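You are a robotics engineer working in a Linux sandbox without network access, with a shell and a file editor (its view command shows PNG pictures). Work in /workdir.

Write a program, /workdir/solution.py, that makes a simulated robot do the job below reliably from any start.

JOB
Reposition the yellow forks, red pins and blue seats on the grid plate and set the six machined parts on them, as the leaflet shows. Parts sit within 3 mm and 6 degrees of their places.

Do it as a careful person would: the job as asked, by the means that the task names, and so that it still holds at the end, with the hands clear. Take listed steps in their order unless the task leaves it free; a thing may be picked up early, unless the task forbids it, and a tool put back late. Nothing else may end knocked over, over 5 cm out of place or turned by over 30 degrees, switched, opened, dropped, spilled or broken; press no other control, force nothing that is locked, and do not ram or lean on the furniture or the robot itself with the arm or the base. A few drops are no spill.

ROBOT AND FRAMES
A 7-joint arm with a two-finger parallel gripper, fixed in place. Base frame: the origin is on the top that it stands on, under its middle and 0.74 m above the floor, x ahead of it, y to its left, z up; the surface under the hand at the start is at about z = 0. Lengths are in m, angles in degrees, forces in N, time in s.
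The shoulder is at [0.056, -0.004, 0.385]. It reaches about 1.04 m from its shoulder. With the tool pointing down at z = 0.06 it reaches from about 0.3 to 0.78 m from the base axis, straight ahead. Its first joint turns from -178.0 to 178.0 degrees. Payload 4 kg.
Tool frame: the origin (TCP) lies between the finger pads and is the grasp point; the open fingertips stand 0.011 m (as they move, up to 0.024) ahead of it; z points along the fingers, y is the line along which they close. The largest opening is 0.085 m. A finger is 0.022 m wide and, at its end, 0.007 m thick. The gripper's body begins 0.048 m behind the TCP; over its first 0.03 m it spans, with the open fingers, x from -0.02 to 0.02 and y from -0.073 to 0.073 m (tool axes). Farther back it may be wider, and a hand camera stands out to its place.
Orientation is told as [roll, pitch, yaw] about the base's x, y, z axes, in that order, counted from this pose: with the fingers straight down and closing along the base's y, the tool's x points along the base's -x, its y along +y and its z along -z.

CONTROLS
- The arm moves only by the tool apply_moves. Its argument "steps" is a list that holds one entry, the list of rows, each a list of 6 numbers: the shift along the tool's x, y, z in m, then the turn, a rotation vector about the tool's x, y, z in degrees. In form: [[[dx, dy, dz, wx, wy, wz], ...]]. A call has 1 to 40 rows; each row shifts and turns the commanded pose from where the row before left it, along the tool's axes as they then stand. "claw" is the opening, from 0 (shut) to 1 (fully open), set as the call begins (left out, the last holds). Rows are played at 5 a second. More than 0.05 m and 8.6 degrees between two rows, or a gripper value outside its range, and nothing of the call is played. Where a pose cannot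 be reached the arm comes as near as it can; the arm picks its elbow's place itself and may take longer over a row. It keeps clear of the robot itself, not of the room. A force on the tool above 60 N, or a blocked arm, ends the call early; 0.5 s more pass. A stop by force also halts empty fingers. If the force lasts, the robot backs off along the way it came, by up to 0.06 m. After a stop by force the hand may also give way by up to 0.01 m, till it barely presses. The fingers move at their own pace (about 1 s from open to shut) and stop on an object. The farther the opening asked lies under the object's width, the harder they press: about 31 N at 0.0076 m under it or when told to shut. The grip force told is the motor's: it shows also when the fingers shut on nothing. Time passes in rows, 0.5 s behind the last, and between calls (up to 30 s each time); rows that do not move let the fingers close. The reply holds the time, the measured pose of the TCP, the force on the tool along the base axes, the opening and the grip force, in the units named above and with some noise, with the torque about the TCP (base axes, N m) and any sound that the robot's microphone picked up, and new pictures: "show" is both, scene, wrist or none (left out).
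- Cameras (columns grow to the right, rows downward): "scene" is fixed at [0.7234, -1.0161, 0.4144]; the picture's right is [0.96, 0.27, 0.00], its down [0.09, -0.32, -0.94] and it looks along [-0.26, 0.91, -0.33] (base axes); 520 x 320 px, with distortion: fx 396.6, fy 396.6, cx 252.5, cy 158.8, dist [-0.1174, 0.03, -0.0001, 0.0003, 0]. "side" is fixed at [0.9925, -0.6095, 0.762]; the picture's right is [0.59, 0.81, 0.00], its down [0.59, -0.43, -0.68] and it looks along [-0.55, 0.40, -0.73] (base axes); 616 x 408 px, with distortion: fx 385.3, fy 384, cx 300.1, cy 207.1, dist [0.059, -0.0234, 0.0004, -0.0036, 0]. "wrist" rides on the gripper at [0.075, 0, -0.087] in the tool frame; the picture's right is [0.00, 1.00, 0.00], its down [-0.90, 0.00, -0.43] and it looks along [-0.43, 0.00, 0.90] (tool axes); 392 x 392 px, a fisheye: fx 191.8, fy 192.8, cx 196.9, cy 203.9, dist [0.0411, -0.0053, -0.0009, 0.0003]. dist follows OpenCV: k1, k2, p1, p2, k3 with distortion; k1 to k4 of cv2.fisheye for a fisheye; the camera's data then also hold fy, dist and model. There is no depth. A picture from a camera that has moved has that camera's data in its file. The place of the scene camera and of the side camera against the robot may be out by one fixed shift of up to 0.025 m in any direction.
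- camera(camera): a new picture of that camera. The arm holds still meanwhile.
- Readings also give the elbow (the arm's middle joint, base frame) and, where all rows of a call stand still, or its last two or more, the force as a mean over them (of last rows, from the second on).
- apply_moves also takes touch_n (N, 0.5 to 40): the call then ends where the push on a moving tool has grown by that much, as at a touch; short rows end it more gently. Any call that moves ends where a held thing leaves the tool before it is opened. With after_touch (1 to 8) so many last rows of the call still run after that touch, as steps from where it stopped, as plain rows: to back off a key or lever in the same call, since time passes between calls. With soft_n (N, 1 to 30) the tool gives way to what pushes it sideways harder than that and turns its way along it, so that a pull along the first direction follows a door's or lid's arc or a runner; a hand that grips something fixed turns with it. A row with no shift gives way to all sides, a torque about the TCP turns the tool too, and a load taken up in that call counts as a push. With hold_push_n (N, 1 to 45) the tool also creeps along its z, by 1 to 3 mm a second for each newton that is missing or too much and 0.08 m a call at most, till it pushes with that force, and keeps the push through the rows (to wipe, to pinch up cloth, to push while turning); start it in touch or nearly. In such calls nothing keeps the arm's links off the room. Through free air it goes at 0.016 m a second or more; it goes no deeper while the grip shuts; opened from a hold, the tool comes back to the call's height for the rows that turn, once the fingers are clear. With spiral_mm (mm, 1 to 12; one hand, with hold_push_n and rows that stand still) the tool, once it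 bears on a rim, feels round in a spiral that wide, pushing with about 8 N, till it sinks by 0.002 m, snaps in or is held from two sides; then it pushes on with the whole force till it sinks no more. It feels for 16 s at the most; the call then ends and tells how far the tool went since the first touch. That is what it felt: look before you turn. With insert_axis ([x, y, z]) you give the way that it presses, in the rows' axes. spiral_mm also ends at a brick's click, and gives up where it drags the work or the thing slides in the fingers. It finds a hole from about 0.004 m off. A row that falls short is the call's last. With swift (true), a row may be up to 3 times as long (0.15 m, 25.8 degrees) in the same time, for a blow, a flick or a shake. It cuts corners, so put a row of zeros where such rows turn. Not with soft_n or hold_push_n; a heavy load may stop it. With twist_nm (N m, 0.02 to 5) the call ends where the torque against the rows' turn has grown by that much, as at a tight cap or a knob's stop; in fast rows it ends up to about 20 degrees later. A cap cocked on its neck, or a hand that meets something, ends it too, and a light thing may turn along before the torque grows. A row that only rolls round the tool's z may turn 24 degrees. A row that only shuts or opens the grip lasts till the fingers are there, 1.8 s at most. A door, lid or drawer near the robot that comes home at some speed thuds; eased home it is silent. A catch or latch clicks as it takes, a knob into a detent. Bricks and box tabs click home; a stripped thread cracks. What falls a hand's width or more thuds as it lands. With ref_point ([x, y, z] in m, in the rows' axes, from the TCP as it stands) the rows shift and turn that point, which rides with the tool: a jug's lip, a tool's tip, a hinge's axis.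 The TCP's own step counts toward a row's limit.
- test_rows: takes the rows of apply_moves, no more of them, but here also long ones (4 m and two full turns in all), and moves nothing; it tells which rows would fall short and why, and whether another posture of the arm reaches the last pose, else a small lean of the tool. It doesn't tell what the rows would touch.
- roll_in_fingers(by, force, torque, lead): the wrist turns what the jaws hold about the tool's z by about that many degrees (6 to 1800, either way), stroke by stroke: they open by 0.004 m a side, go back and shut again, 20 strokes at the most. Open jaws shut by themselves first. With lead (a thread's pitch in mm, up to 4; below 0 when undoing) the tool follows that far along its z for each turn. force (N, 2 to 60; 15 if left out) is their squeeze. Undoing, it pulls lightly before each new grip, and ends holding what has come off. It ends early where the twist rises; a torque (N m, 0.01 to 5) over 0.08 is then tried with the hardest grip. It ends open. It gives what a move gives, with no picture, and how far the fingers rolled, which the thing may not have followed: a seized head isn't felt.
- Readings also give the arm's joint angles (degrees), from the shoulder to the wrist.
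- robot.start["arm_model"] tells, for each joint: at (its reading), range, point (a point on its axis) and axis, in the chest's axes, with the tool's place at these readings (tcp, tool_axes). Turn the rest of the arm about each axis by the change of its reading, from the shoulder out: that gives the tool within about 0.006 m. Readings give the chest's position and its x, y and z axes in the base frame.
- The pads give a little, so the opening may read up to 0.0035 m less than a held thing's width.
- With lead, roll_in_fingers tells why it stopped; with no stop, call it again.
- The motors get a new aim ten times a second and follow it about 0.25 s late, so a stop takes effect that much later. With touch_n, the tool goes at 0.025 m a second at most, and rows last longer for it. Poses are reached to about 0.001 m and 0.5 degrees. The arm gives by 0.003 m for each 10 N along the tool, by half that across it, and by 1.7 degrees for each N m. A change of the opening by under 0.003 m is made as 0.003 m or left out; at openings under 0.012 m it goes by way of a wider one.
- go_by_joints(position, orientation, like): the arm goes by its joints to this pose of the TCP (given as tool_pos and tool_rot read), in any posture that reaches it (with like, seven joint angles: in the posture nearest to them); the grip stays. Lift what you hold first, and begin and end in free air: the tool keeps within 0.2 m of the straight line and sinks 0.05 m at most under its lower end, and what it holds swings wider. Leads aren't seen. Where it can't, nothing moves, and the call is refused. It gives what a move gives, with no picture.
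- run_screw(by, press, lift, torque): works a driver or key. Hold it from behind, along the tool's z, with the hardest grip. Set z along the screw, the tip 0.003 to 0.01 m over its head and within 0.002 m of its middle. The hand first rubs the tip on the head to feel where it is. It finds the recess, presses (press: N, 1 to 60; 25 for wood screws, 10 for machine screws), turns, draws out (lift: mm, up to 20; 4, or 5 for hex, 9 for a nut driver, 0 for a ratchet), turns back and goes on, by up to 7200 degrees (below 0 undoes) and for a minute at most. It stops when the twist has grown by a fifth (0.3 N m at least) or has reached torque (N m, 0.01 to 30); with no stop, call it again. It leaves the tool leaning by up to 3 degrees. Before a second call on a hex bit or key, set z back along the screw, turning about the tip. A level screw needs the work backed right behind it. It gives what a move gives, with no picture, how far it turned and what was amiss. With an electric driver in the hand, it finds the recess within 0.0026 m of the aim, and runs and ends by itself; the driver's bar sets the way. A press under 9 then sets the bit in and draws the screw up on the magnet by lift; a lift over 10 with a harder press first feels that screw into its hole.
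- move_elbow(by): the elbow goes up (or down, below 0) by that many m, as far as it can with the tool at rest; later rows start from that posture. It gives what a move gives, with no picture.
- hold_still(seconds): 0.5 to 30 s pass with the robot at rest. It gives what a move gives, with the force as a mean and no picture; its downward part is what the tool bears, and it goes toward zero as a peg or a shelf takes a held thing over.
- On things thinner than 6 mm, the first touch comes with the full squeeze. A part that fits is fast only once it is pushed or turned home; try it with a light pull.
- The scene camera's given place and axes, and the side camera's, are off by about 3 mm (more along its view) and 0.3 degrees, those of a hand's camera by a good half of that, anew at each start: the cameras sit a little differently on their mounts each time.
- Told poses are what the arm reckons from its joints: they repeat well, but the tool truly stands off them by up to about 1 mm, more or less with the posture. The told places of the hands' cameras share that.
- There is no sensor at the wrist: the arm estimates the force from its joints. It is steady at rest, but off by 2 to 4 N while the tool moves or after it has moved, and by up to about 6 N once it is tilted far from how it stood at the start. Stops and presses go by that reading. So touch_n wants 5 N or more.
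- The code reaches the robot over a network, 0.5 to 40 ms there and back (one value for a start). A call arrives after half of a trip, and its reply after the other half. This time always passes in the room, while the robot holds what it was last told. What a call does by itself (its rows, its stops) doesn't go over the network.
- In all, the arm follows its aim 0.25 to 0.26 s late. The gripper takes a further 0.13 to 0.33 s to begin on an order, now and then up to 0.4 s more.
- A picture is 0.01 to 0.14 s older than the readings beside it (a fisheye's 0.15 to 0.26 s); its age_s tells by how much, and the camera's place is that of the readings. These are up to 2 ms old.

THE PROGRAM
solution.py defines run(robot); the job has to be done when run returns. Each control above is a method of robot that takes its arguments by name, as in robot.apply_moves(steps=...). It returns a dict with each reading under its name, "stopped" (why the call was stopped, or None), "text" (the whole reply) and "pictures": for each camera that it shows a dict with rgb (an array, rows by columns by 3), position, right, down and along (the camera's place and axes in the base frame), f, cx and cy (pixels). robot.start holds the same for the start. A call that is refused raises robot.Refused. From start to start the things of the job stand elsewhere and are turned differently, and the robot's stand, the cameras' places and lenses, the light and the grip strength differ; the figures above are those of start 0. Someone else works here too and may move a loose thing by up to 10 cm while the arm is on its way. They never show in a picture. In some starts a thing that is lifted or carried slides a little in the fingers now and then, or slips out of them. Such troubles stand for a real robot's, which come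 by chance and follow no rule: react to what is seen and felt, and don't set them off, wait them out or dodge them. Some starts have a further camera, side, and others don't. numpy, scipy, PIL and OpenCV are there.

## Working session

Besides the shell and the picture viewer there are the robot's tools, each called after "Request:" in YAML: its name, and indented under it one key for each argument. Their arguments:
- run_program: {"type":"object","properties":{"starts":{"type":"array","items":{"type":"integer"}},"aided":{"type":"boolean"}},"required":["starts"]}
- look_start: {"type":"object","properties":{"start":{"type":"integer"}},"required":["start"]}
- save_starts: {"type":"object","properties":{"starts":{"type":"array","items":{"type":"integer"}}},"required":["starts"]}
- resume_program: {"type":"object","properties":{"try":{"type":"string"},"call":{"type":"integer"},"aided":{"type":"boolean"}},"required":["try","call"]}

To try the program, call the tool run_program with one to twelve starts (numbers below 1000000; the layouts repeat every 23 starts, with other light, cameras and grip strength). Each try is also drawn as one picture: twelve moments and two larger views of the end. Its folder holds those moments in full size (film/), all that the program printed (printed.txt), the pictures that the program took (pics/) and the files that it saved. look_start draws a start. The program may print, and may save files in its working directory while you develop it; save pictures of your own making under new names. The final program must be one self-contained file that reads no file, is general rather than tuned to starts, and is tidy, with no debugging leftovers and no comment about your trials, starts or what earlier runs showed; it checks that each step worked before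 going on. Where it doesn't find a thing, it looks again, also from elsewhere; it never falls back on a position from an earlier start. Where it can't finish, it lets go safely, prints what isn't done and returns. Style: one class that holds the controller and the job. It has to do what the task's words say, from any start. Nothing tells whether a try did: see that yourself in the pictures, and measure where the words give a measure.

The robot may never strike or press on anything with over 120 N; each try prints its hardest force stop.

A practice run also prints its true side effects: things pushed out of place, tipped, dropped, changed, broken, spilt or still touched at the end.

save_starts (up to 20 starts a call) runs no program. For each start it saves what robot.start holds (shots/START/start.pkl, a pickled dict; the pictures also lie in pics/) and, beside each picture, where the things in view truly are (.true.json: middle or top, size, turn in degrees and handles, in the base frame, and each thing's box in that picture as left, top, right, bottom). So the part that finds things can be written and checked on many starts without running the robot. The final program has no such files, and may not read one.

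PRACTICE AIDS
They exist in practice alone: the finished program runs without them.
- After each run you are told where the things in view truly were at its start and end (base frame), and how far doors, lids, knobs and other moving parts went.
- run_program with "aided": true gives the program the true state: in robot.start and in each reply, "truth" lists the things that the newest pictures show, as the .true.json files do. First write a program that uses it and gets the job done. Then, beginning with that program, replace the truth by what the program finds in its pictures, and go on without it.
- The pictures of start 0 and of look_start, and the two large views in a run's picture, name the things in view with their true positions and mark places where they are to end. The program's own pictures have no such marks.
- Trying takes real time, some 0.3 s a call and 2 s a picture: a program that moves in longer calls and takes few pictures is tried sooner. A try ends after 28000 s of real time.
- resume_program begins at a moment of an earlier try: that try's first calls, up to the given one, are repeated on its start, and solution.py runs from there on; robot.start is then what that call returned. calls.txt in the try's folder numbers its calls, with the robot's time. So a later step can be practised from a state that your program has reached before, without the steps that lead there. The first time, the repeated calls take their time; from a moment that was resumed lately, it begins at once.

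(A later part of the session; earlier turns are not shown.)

```bash
cd /workdir && ls && wc -l src/*.py
```

```text
base_ex.py
build.py
cal.py
cal006.npy
dims.py
fake.py
kin0.py
lib.py
m2.py
m3.py
m4.py
m5.py
mont.py
ov.py
pics
plates.pkl
runs
shots
solution.py
src
start0
sumup.py
t1.py
t2.py
truth.py
v
vx.py
x_survey.py
   79 src/a_head.py
  132 src/b_shapes.py
   61 src/c_cam.py
  122 src/d_plate.py
  132 src/e_fit.py
  144 src/g_arm.py
  211 src/k_ctl.py
  881 total
```

```bash
cd /workdir && cat src/a_head.py src/b_shapes.py src/c_cam.py
```

```text
"""Sets up the fixture plate as its leaflet shows.

Every thing is found by fitting its shape to the hand camera's pictures.  A
grip is chosen that suits both where the thing lies and where it belongs; if
there is none, the thing is first set down somewhere handier.  The thing in the
hand and the plate's holes are measured in one picture just before it goes in,
and every step is checked by eye before the next.  Poses are 4 x 4 matrices in
the base frame, lengths are in metres.
"""
import itertools
from types import SimpleNamespace as Record

import cv2
import numpy as np
from scipy.optimize import least_squares
from scipy.spatial.transform import Rotation

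MM = 0.001
X, Y, Z = np.eye(3)
DOWN = np.diag([-1.0, 1.0, -1.0])


# ---------------------------------------------------------------- geometry

def unit(v):
    v = np.asarray(v, float)
    return v / (np.linalg.norm(v, axis=-1, keepdims=True) + 1e-12)


def turn(axis, degrees):
    """Rotation matrix (or a stack of them) about an axis."""
    return Rotation.from_rotvec(np.radians(degrees)[..., None] * np.asarray(axis, float)).as_matrix()


def pose(R=np.eye(3), p=(0, 0, 0)):
    R, p = np.asarray(R, float), np.asarray(p, float)
    T = np.zeros(np.broadcast_shapes(R.shape[:-2], p.shape[:-1]) + (4, 4))
    T[..., :3, :3], T[..., :3, 3], T[..., 3, 3] = R, p, 1
    return T


def inverse(T):
    R = np.swapaxes(T[..., :3, :3], -1, -2)
    return pose(R, -(R @ T[..., :3, 3:])[..., 0])


def carry(T, points):
    """The points (n x 3) moved by a pose, or by each of a stack of poses."""
    points = np.asarray(points, float)
    if points.ndim == 1:
        return T[..., :3, :3] @ points + T[..., :3, 3]
    return points @ np.swapaxes(T[..., :3, :3], -1, -2) + T[..., None, :3, 3]


def shifted(T, by):
    return pose(T[..., :3, :3], T[..., :3, 3] + by)


def small_pose(x):
    """The pose given by a shift and a rotation vector."""
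    return pose(Rotation.from_rotvec(x[3:6]).as_matrix(), x[:3])


def rotation_vector(R):
    return Rotation.from_matrix(R).as_rotvec()


def angle_between(a, b):
    return np.degrees(np.arccos(np.clip(np.sum(unit(a) * unit(b), -1), -1, 1)))


def heading(v):
    return np.degrees(np.arctan2(v[..., 1], v[..., 0]))


def wrap(degrees):
    return (degrees + 180) % 360 - 180


# ---------------------------------------------------------------- the things
# A thing is a few prisms, in mm, standing upright on the origin, x along it.

def rectangle(x0, x1, y0, y1):
    return np.array([[x0, y0], [x1, y0], [x1, y1], [x0, y1]], float)


def arc(x, y, radius, start, end, count):
    a = np.radians(np.linspace(start, end, count))
    return np.stack([x + radius * np.cos(a), y + radius * np.sin(a)], 1)


def disc(radius, x=0, y=0, sides=36):
    return arc(x, y, radius, 0, 360, sides + 1)[:-1]


def prism(outline, axis, low, high, colour):
    frame = {"x": [Y, Z, X], "y": [X, Z, Y], "z": [X, Y, Z]}[axis]
    return Record(outline=outline * MM, frame=np.array(frame), low=low * MM, high=high * MM, colour=colour)


def prism_distance(part, points):
    """Signed distance from the points to a prism."""
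    step, size = 0.25 * MM, 800
    mask = np.zeros((size, size), np.uint8)
    cv2.fillPoly(mask, [np.round((part.outline / step + size / 2) * 16).astype(np.int32)], 1, shift=4)
    flat = (cv2.distanceTransform(1 - mask, cv2.DIST_L2, 5) - cv2.distanceTransform(mask, cv2.DIST_L2, 5)) * step
    local = points @ part.frame.T
    across = sample(flat, local[..., :2] / step + size / 2, 0.1)
    along = np.maximum(part.low - local[..., 2], local[..., 2] - part.high)
    return np.maximum(across, along)


def prism_edges(part, spacing=2.5 * MM):
    """Points on a prism's edges: place, direction and the two faces' normals."""
    a, b = part.outline, np.roll(part.outline, -1, 0)
    tangents = np.c_[unit(b - a), np.zeros(len(a))]
    normals = np.cross(tangents, Z)
    rows = []
    for k in range(len(a)):
        count = max(1, round(np.linalg.norm(b[k] - a[k]) / spacing))
        for s, (w, cap) in itertools.product((np.arange(count) + 0.5) / count, ((part.low, -Z), (part.high, Z))):
            rows.append([np.r_[a[k] + s * (b[k] - a[k]), w], tangents[k], normals[k], cap])
        count = max(1, round((part.high - part.low) / spacing))
        for s in (np.arange(count) + 0.5) / count:
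            rows.append([np.r_[a[k], part.low + s * (part.high - part.low)], Z, normals[k - 1], normals[k]])
    return np.array(rows) @ part.frame


def make_shape(parts, bores=()):
    """Everything that is needed to see, grip and avoid a thing.

    bores are the mouths of its holes: middle (mm), outward normal, radius (mm).
    """
    edges, colours = [], []
    for part in parts:
        e = prism_edges(part)
        outside = e[:, 0] + unit(e[:, 2] + e[:, 3]) * 0.4 * MM
        free = np.ones(len(e), bool)
        for other in parts:
            if other is not part:
                free &= prism_distance(other, outside) > 0.45 * MM
        edges.append(e[free])
        colours += [part.colour] * free.sum()
    for middle, normal, radius in bores:
        ring = turn(normal, np.arange(0, 360, 20)) @ unit(np.cross(normal, [1, 1, 1]))
        edges.append(np.stack([(middle + ring * radius) * MM, np.cross(normal, ring), -ring, ring * 0 + normal], 1))
        colours += ["bore"] * len(ring)
    edges = np.concatenate(edges)
    low = np.round(edges[:, 0].min(0), 3) - 3 * MM
    high = edges[:, 0].max(0) + 3.5 * MM
    cells = np.stack(np.meshgrid(*[np.arange(a, b, MM) for a, b in zip(low, high)], indexing="ij"), -1)
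    each = np.stack([prism_distance(part, cells) for part in parts])
    field = each.min(0)
    skin = (field < 0) & (field > -1.2 * MM)
    main = parts[0].colour
    core = each[[part.colour == main for part in parts]].min(0)
    inner = cells[(core < -1.5 * MM) & (core > -3 * MM)]
    return Record(edges=edges, colours=np.array(colours), colour=main, low=low, field=field,
                  middle=(edges[:, 0].min(0) + edges[:, 0].max(0)) / 2,
                  sharp=np.sum(edges[:, 2] * edges[:, 3], 1) < 0.7,
                  skin=spread(np.r_[edges[:, 0], cells[skin]], 260), inner=spread(inner, 48),
                  solid=cells[skin])


def spread(points, count):
    """Some of the points, as far apart from each other as can be."""
    chosen, gaps = [], np.linalg.norm(points - points.mean(0), axis=1)
    for k in range(count):
        chosen.append(points[np.argmax(gaps)])
        new = np.linalg.norm(points - chosen[-1], axis=1)
        gaps = np.minimum(gaps, new) if k else new
    return np.array(chosen)


def depth_in(shape, points):
    """How deep the points (in the thing's frame) lie inside it; below 0 outside."""
    index = np.clip(np.round((points - shape.low) / MM).astype(int), 0, np.array(shape.field.shape) - 1)
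    return -shape.field[index[..., 0], index[..., 1], index[..., 2]]


def make_shapes():
    upright = np.r_[[[-34, 23], [34, 23]], arc(27.5, 68.5, 6.5, 0, 90, 5), [[12.5, 75], [9, 71.5]],
                    arc(0, 60, 9, 0, -180, 9), [[-9, 71.5], [-12.5, 75]], arc(-27.5, 68.5, 6.5, 90, 180, 5)]
    boss = np.r_[[[-19, 10], [19, 10]], arc(9.5, 34.5, 9.5, 0, 90, 5), arc(-9.5, 34.5, 9.5, 90, 180, 5)]
    shapes = {
        "fork": make_shape([prism(rectangle(-40, 40, -11.8, 24), "z", 13, 22.8, "yellow"),
                            prism(upright, "y", 10.3, 24, "yellow"),
                            prism(disc(4.7, -30, sides=16), "z", 0.5, 13, "metal"),
                            prism(disc(4.7, 30, sides=16), "z", 0.5, 13, "metal")],
                           [((x, 0, 22.8), Z, 3.75) for x in (-30, 30)]),
        "pin": make_shape([prism(disc(11.85), "z", 13, 28.2, "red"), prism(disc(4.9, sides=16), "z", 0.3, 13, "metal"),
                           prism(disc(3.8, sides=16), "z", 28.2, 43, "metal"),
                           prism(disc(2, sides=8), "z", 43, 46.5, "metal")]),
        "seat": make_shape([prism(disc(18.9), "z", 12.7, 35.4, "blue"), prism(disc(5.1, sides=16), "z", 0.3, 12.7, "metal")],
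                           [((0, 0, 35.4), Z, 15.6)]),
        "shaft": make_shape([prism(disc(13.86, sides=6), "x", -35, 35, "yellow"),
                             prism(disc(7.75, sides=24), "x", -60, -35, "yellow"),
                             prism(disc(7.75, sides=24), "x", 35, 60, "yellow")]),
        "pillow block": make_shape([prism(rectangle(-42, 42, -16, 16), "z", 0, 10, "metal"),
                                    prism(boss, "y", -16, 16, "metal")],
                                   [((x, 0, z), n, 4.3) for x in (-30, 30) for z, n in ((0, -Z), (10, Z))]
                                   + [((0, 16 * s, 25), s * Y, 8.5) for s in (-1, 1)]),
        "tie bar": make_shape([prism(rectangle(-53.7, 53.7, -10.9, 10.9), "z", 0, 15, "black")],
                              [((x, 0, z), n, 4.5) for x in (-42.5, 42.5) for z, n in ((0, -Z), (15, Z))]),
    }
    for name, colour in (("brass bush", "yellow"), ("steel bush", "metal"), ("nylon bush", "white")):
        shapes[name] = make_shape([prism(disc(17), "z", 29.6, 38.6, colour), prism(disc(14), "z", 0, 29.6, colour)],
                                  [((0, 0, 38.6), Z, 6.9), ((0, 0, 0), -Z, 6.9)])
    return shapes


# ---------------------------------------------------------------- pictures

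def make_view(picture, mount=np.eye(4), tool=None, opening=0.0):
    """A picture with its camera's pose (mount corrects the told one) and the hand that it rides on."""
    u, _, vt = np.linalg.svd(np.stack([picture[k] for k in ("right", "down", "along")], 1))
    told = pose(u @ vt, picture["position"])
    return Record(rgb=np.asarray(picture["rgb"])[..., :3], told=told, T=told @ mount, tool=tool, opening=opening,
                  f=np.array([picture["f"], picture.get("fy", picture["f"])]),
                  c=np.array([picture["cx"], picture["cy"]]),
                  dist=np.array(picture.get("dist", np.zeros(5)), float),
                  fisheye=picture.get("model") == "fisheye")


def project(view, points):
    x = (np.asarray(points) - view.T[:3, 3]) @ view.T[:3, :3]
    k = view.dist
    if view.fisheye:
        r = np.hypot(x[..., 0], x[..., 1]) + 1e-12
        a = np.arctan2(r, x[..., 2])
        s = np.minimum(a * a, 3.0)
        gain = a * (1 + s * (k[0] + s * (k[1] + s * (k[2] + s * k[3])))) / r
    else:
        depth = np.maximum(x[..., 2], 1e-3)
        s = np.minimum((x[..., 0] ** 2 + x[..., 1] ** 2) / depth ** 2, 1.5)
        gain = (1 + s * (k[0] + s * k[1])) / depth
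    return x[..., :2] * gain[..., None] * view.f + view.c


def rays(view, pixels):
    """Unit directions, in the base frame, in which the pixels look."""
    d = (np.asarray(pixels, float) - view.c) / view.f
    seen = np.linalg.norm(d, axis=-1) + 1e-12
    k, a = view.dist, seen
    for _ in range(6):
        s = a * a
        a = seen / (1 + s * (k[0] + s * (k[1] + (s * (k[2] + s * k[3]) if view.fisheye else 0))))
    a = a if view.fisheye else np.arctan(a)
    local = np.concatenate([d * (np.sin(a) / seen)[..., None], np.cos(a)[..., None]], -1)
    return local @ view.T[:3, :3].T


def on_level(view, pixels, z):
    """Where the pixels' rays meet the level z (far off if they never do)."""
    d = rays(view, pixels)
    return view.T[:3, 3] + d * ((z - view.T[2, 3]) / np.minimum(d[..., 2], -1e-3))[..., None]


def sample(image, pixels, border=0.0):
    """The image's values at the pixels (any shape x 2), interpolated."""
    flat = np.clip(np.asarray(pixels, np.float32).reshape(-1, 2), -9, 4000)
    count = len(flat)
    flat = np.concatenate([flat, np.zeros((1024 - count % 1024, 2), np.float32)]).reshape(-1, 1024, 2)
    values = cv2.remap(image, flat, None, cv2.INTER_LINEAR, borderValue=(border,) * 4)
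    return values.reshape(-1, *image.shape[2:])[:count].reshape(np.shape(pixels)[:-1] + image.shape[2:])


def level_grid(xs, ys, z):
    gx, gy = np.meshgrid(xs, ys)
    return np.stack([gx, gy, np.full_like(gx, z)], -1)
```

```bash
cd /workdir && cat src/d_plate.py src/e_fit.py
```

```text
# ---------------------------------------------------------------- the plate

PITCH, PLATE_TOP = 60 * MM, 20 * MM
PLATE_HALF = np.array([225, 128]) * MM
HOLE_NAMES = [column + row for column in "ABCDEFG" for row in "1234"]
HOLES = np.array([[(i - 3) * PITCH, (j - 1.5) * PITCH, 0] for i in range(7) for j in range(4)])
RED_CORNER = np.array([-214, -119, 0]) * MM


def dark_spots(view):
    """Places at the plate's height that look like its holes."""
    step = 2 * MM
    eye = view.T[:3, 3]
    grid = level_grid(np.arange(0.05, 1.1, step), np.arange(-0.85, 0.85, step), PLATE_TOP)
    flat = sample(view.rgb.astype(np.float32), project(view, grid))
    grey = np.log(flat.mean(2) + 8)
    ring = cv2.getStructuringElement(cv2.MORPH_ELLIPSE, (15, 15))
    depth = cv2.GaussianBlur(cv2.morphologyEx(grey, cv2.MORPH_BLACKHAT, ring), (0, 0), 2.5)
    peak = (depth == cv2.dilate(depth, ring)) & (depth > 0.2)
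    peak &= unit(eye - grid)[..., 2] > 0.25
    order = np.argsort(-depth[peak])[:200]
    return grid[peak][order, :2]


def find_plate(view):
    """The plate's pose (x from column A to G, y from row 1 to 4), or None."""
    spots = dark_spots(view) @ [1, 1j]
    apart = spots[None] - spots[:, None]
    best, cells = 0, None
    for i, j in zip(*np.nonzero(np.triu(abs(abs(apart) - PITCH) < 5 * MM))):
        origin, step = spots[i], apart[i, j]
        for reach in (1.5, 3.5, 6.5):
            at = (spots - origin) / step
            near = (abs(at - np.round(at)) < 0.1) & (abs(at) < reach)
            if near.sum() < 4:
                break
            design = np.stack([np.ones(near.sum()), np.round(at[near])], 1)
            origin, step = np.linalg.lstsq(design, spots[near], rcond=None)[0]
        if near.sum() > best and abs(abs(step) - PITCH) < 5 * MM:
            best, cells, lattice = near.sum(), np.round(at[near]), (origin, step)
    if best < 14:
        return None
    windows = []
    for way in (1, 1j):
        c = cells / way
        for a, b in itertools.product(range(-6, 1), range(-3, 1)):
            inside = (c.real > a - 0.5) & (c.real < a + 6.5) & (c.imag > b - 0.5) & (c.imag < b + 3.5)
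            windows.append((inside.sum(), lattice[0] + lattice[1] * way * complex(a + 3, b + 1.5), lattice[1] * way))
    windows.sort(key=lambda w: -w[0])
    if windows[0][0] < max(14, windows[1][0] + 2):
        return None
    _, middle, along = windows[0]
    plates = [pose(turn(Z, np.angle(along, deg=True) + flip), [middle.real, middle.imag, PLATE_TOP])
              for flip in (0, 180)]
    patch = RED_CORNER + level_grid(*[np.linspace(-4 * MM, 4 * MM, 5)] * 2, 0).reshape(-1, 3)
    colours = [sample(view.rgb.astype(np.float32), project(view, carry(T, patch))) for T in plates]
    red = [np.mean(c[:, 0] > 1.35 * np.maximum(c[:, 1], c[:, 2]) + 5) for c in colours]
    if abs(red[0] - red[1]) < 0.25:
        return None
    return plates[int(np.argmax(red))]


def measure_holes(view, plate, reach=6 * MM):
    """Numbers and pixels of the empty holes that the view shows clearly."""
    step, half = 0.5 * MM, 23
    slack = round(reach / step)
    radius = np.hypot(*np.mgrid[-half:half + 1, -half:half + 1]) * step
    template = (soft(radius, 5.7 * MM, MM) + soft(radius, 9 * MM, MM)).astype(np.float32)
    side = np.arange(-half - slack, half + slack + 1) * step
    patch = level_grid(side, side, 0) @ plate[:3, :3].T
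    grey = view.rgb.mean(2, dtype=np.float32)
    holes = carry(plate, HOLES)
    steep = unit(view.T[:3, 3] - holes)[:, 2] > 0.3
    numbers, pixels = [], []
    for k in np.nonzero(steep & in_sight(view, holes))[0]:
        fit = cv2.matchTemplate(sample(grey, project(view, holes[k] + patch)), template, cv2.TM_CCOEFF_NORMED)
        _, top, _, (x, y) = cv2.minMaxLoc(fit)
        if top > 0.85 and 0 < min(x, y) and max(x, y) < 2 * slack:
            lines = (fit[y, x - 1:x + 2], fit[y - 1:y + 2, x])
            fine = [0.5 * (a - c) / min(a + c - 2 * b, -1e-9) for a, b, c in lines]
            numbers.append(k)
            pixels.append(project(view, carry(plate, HOLES[k] + np.r_[np.add([x, y], fine) - slack, 0] * step)))
    return np.array(numbers, int), np.reshape(pixels, (-1, 2))


def calibrate(views, plate):
    """The plate's pose and the hand camera's true mount, from the holes in several views."""
    seen = [(view, *measure_holes(view, plate, 10 * MM)) for view in views]
    seen = [s for s in seen if len(s[1]) >= 6]
    doubt = np.r_[[20, 20, 0.3, 20], [1.5] * 3, [3] * 3, np.tile([0.5] * 3 + [0.7] * 3, len(seen))] * MM

    def place(x):
        return plate @ small_pose(np.r_[x[:3], 0, 0, x[3]])

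    def misfit(x):
        errors = [x / doubt * 0.15]
        for k, (view, numbers, pixels) in enumerate(seen):
            moved = Record(**{**vars(view), "T": view.told @ small_pose(x[4:10]) @ small_pose(x[10 + 6 * k:])})
            errors.append((project(moved, carry(place(x), HOLES[numbers])) - pixels).ravel())
        return np.concatenate(errors)

    x = least_squares(misfit, np.zeros(len(doubt)), x_scale=doubt, loss="soft_l1", f_scale=0.4).x
    return place(x), small_pose(x[4:10])


def plate_as_seen(view, plate):
    """The plate's pose according to this view, which shares the arm's small errors."""
    numbers, pixels = measure_holes(view, plate, 4 * MM)
    if len(numbers) < 3:
        return plate
    pivot = pose(p=HOLES[numbers].mean(0))
    doubt = np.array([1.5, 1.5, 1.2, 1.5, 1.5, 2]) * MM

    def place(x):
        return plate @ pivot @ small_pose(x) @ inverse(pivot)

    def misfit(x):
        return np.r_[x / doubt * 0.2, (project(view, carry(place(x), HOLES[numbers])) - pixels).ravel()]

    return place(least_squares(misfit, np.zeros(6), x_scale=doubt, loss="soft_l1", f_scale=0.3).x)


# ---------------------------------------------------------------- seeing things

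def soft(value, edge, width):
    """0 well below the edge, 1 well above it."""
    return np.clip((value - edge) / width + 0.5, 0, 1)


def classify(view, white):
    """Adds to the view, for each colour, how much each pixel has of it."""
    view.image = view.rgb.astype(np.float32) / white.astype(np.float32)
    r, g, b = np.log(cv2.GaussianBlur(view.image, (0, 0), 0.6) + 4).transpose(2, 0, 1)
    red = soft(r - g, 0.45, 0.3) * soft(b - g, -0.35, 0.2)
    blue = soft(b - (r + g) / 2, 0.3, 0.25)
    yellow = soft((r + g) / 2 - b, 0.42, 0.25) * soft(r - g, -0.1, 0.1) * soft(g - b, 0.3, 0.2)
    plain = (1 - soft(g - (r + b) / 2, 0.085, 0.08)) * (1 - np.maximum(np.maximum(red, blue), yellow))
    view.maps = {"red": red, "blue": blue, "yellow": yellow, "metal": plain, "white": plain, "black": plain}


def hidden(shape, T, points, eye, beyond=False):
    """Whether the thing itself lies between the points and the eye (or anywhere on that line)."""
    steps = np.r_[np.arange(1.5, 20, 1.5), np.arange(20, 100, 3)] * MM
    steps = np.r_[steps, 0, -steps] if beyond else steps
    local = carry(inverse(T), points)
    way = unit(carry(inverse(T), eye) - local)
    return depth_in(shape, local[:, None] + way[:, None] * steps[:, None]).max(1) > (0 if beyond else 0.8 * MM)


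def visible_edges(shape, T, view, others=()):
    """The edge points that the view should show, and which of them are outline."""
    eye = view.T[:3, 3]
    points = carry(T, shape.edges[:, 0])
    way = carry(inverse(T), eye) - shape.edges[:, 0]
    front = np.einsum("nkj,nj->nk", shape.edges[:, 2:], unit(way))
    bore = shape.colours == "bore"
    outline = ((front[:, 0] > 0) != (front[:, 1] > 0)) & ~bore
    keep = np.nonzero(np.where(bore, front[:, 1] > 0.3, outline | ((front.min(1) > 0.15) & shape.sharp)))[0]
    keep = keep[in_sight(view, points[keep])]
    for other, place in [(shape, T), *others]:
        keep = keep[~hidden(other, place, points[keep], eye)]
    points, e = points[keep], shape.edges[keep] @ T[:3, :3].T
    out = unit(np.cross(e[:, 1], points - eye))
    out *= np.sign(np.sum(out * np.where(bore[keep, None], e[:, 2], e[:, 2] + e[:, 3]), 1))[:, None]
    pixel = np.linalg.norm(points - eye, axis=1, keepdims=True) / view.f[0]
    outline = outline[keep] & ~hidden(shape, T, points + out * np.maximum(2 * pixel, 1.5 * MM), eye, beyond=True)
    return keep, out, outline


def match_edges(shape, T, view, reach, others=()):
    """For each visible edge point, how far off (in pixels) the picture has that edge."""
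    keep, out, outline = visible_edges(shape, T, view, others)
    points = carry(T, shape.edges[keep, 0])
    pixels = project(view, points)
    along = project(view, points + shape.edges[keep, 1] @ T[:3, :3].T * MM) - pixels
    normals = unit(along[:, ::-1] * [1, -1])
    normals *= np.sign(np.sum(normals * (project(view, points + out * MM) - pixels), 1))[:, None]
    offsets = np.arange(-reach - 2, reach + 2.1, 0.5)
    line = pixels[:, None] + normals[:, None] * offsets[:, None]
    aside = unit(along)[:, None] * 0.7
    profile = (sample(view.image, line + aside) + sample(view.image, line - aside)) / 2
    change = profile[:, 4:-2] - profile[:, 2:-4]
    strength = np.linalg.norm(change, axis=2) / (profile.mean(2).mean(1, keepdims=True) + 40)
    gate = np.ones_like(strength)
    colours = shape.colours[keep]
    for colour in set(colours):
        rows = colours == colour
        if colour == "bore":
            gate[rows] = soft(-change[rows].sum(2), 0, 10) * 0.75 + 0.25
        else:
            rows &= outline
            has = sample(view.maps[colour], line[rows])
            least = 0.02 if colour in ("red", "blue", "yellow") else 0.4
            gate[rows] = np.maximum(has[:, :-6] - has[:, 6:], least)
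    offsets = offsets[3:-3]
    peak = (strength[:, 1:-1] >= strength[:, :-2]) & (strength[:, 1:-1] > strength[:, 2:])
    merit = peak * (np.minimum(strength, 0.5) * gate)[:, 1:-1]
    best = np.argmax(merit * np.exp(-0.5 * (offsets[1:-1] / (0.7 * reach)) ** 2), 1)
    rows = np.arange(len(keep))
    a, b, c = (strength[rows, best + k] for k in range(3))
    off = offsets[best + 1] + 0.25 * (a - c) / np.minimum(a + c - 2 * b, -1e-6)
    main = outline | (colours == "bore")
    weight = soft(merit[rows, best], 0.07, 0.1) * np.where(main, 1, 0.3)
    return Record(points=points, pixels=pixels, normals=normals, off=np.clip(off, -reach, reach), weight=weight, main=main)


def fit_pose(shape, T, views, loose, axes=np.eye(3), reach=6, around=None, others=()):
    """Moves the thing till its edges lie on the pictures'.

    loose tells how far it may well be from the pose around: three shifts (mm)
    and three turns (degrees) along the given axes.  Gives the pose and the
    share of its outline that was found.
    """
    around = T if around is None else around
    stiff = np.diag(1 / np.r_[np.array(loose[:3]) * MM, np.radians(loose[3:])]) @ np.kron(np.eye(2), axes.T)
    for span in [s for s in (9, 6, 6, 4, 4, 2.5, 2.5) if s <= reach] + [1.5, 1.5]:
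        middle = carry(T, shape.middle)
        rows, offs, weights, mains = [], [], [], []
        for view in views:
            m = match_edges(shape, T, view, span, others)
            slope = np.stack([np.sum((project(view, m.points + a * 1e-4) - m.pixels) * m.normals, 1) * 1e4
                              for a in (X, Y, Z)], 1)
            rows.append(np.c_[slope, np.cross(m.points - middle, slope)])
            offs.append(m.off), weights.append(m.weight), mains.append(m.main)
        A, off, weight, main = (np.concatenate(v) for v in (rows, offs, weights, mains))
        if main.sum() < 8:
            return T, 0.0
        gone = np.r_[middle - carry(around, shape.middle), rotation_vector(T[:3, :3] @ around[:3, :3].T)]
        step = np.zeros(6)
        for scale in (1.0, 0.5, 0.3):
            w = weight / (1 + ((off - A @ step) / (scale * span)) ** 2)
            step = np.linalg.solve(A.T @ (A * w[:, None]) + stiff.T @ stiff, A.T @ (w * off) - stiff.T @ stiff @ gone)
        T = pose(p=middle) @ small_pose(step) @ pose(p=-middle) @ T
    found = weight * np.exp(-0.5 * ((off - A @ step) / 0.6) ** 2)
    return T, float(found[main].mean())


def in_sight(view, points):
    """Whether the points fall within the picture, and neither hand nor stand hides them."""
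    pixels = project(view, points)
    height, width = view.rgb.shape[:2]
    inside = np.all((pixels > 4) & (pixels < [width - 5, height - 5]), -1)
    if view.fisheye:
        inside &= np.linalg.norm(pixels - view.c, axis=-1) < 1.04 * view.f[0]
    eye = view.T[:3, 3]
    inside &= ~behind_box(eye, points, *PLATFORM)
    if view.tool is not None:
        to_tool = inverse(view.tool)
        eye, points = carry(to_tool, eye), (points - view.tool[:3, 3]) @ view.tool[:3, :3]
        for low, high, _ in hand_boxes(view.opening + 2 * MM)[:8]:
            inside &= ~behind_box(eye, points, low - [MM, 0, 0], high + [MM, 0, MM])
    return inside
```

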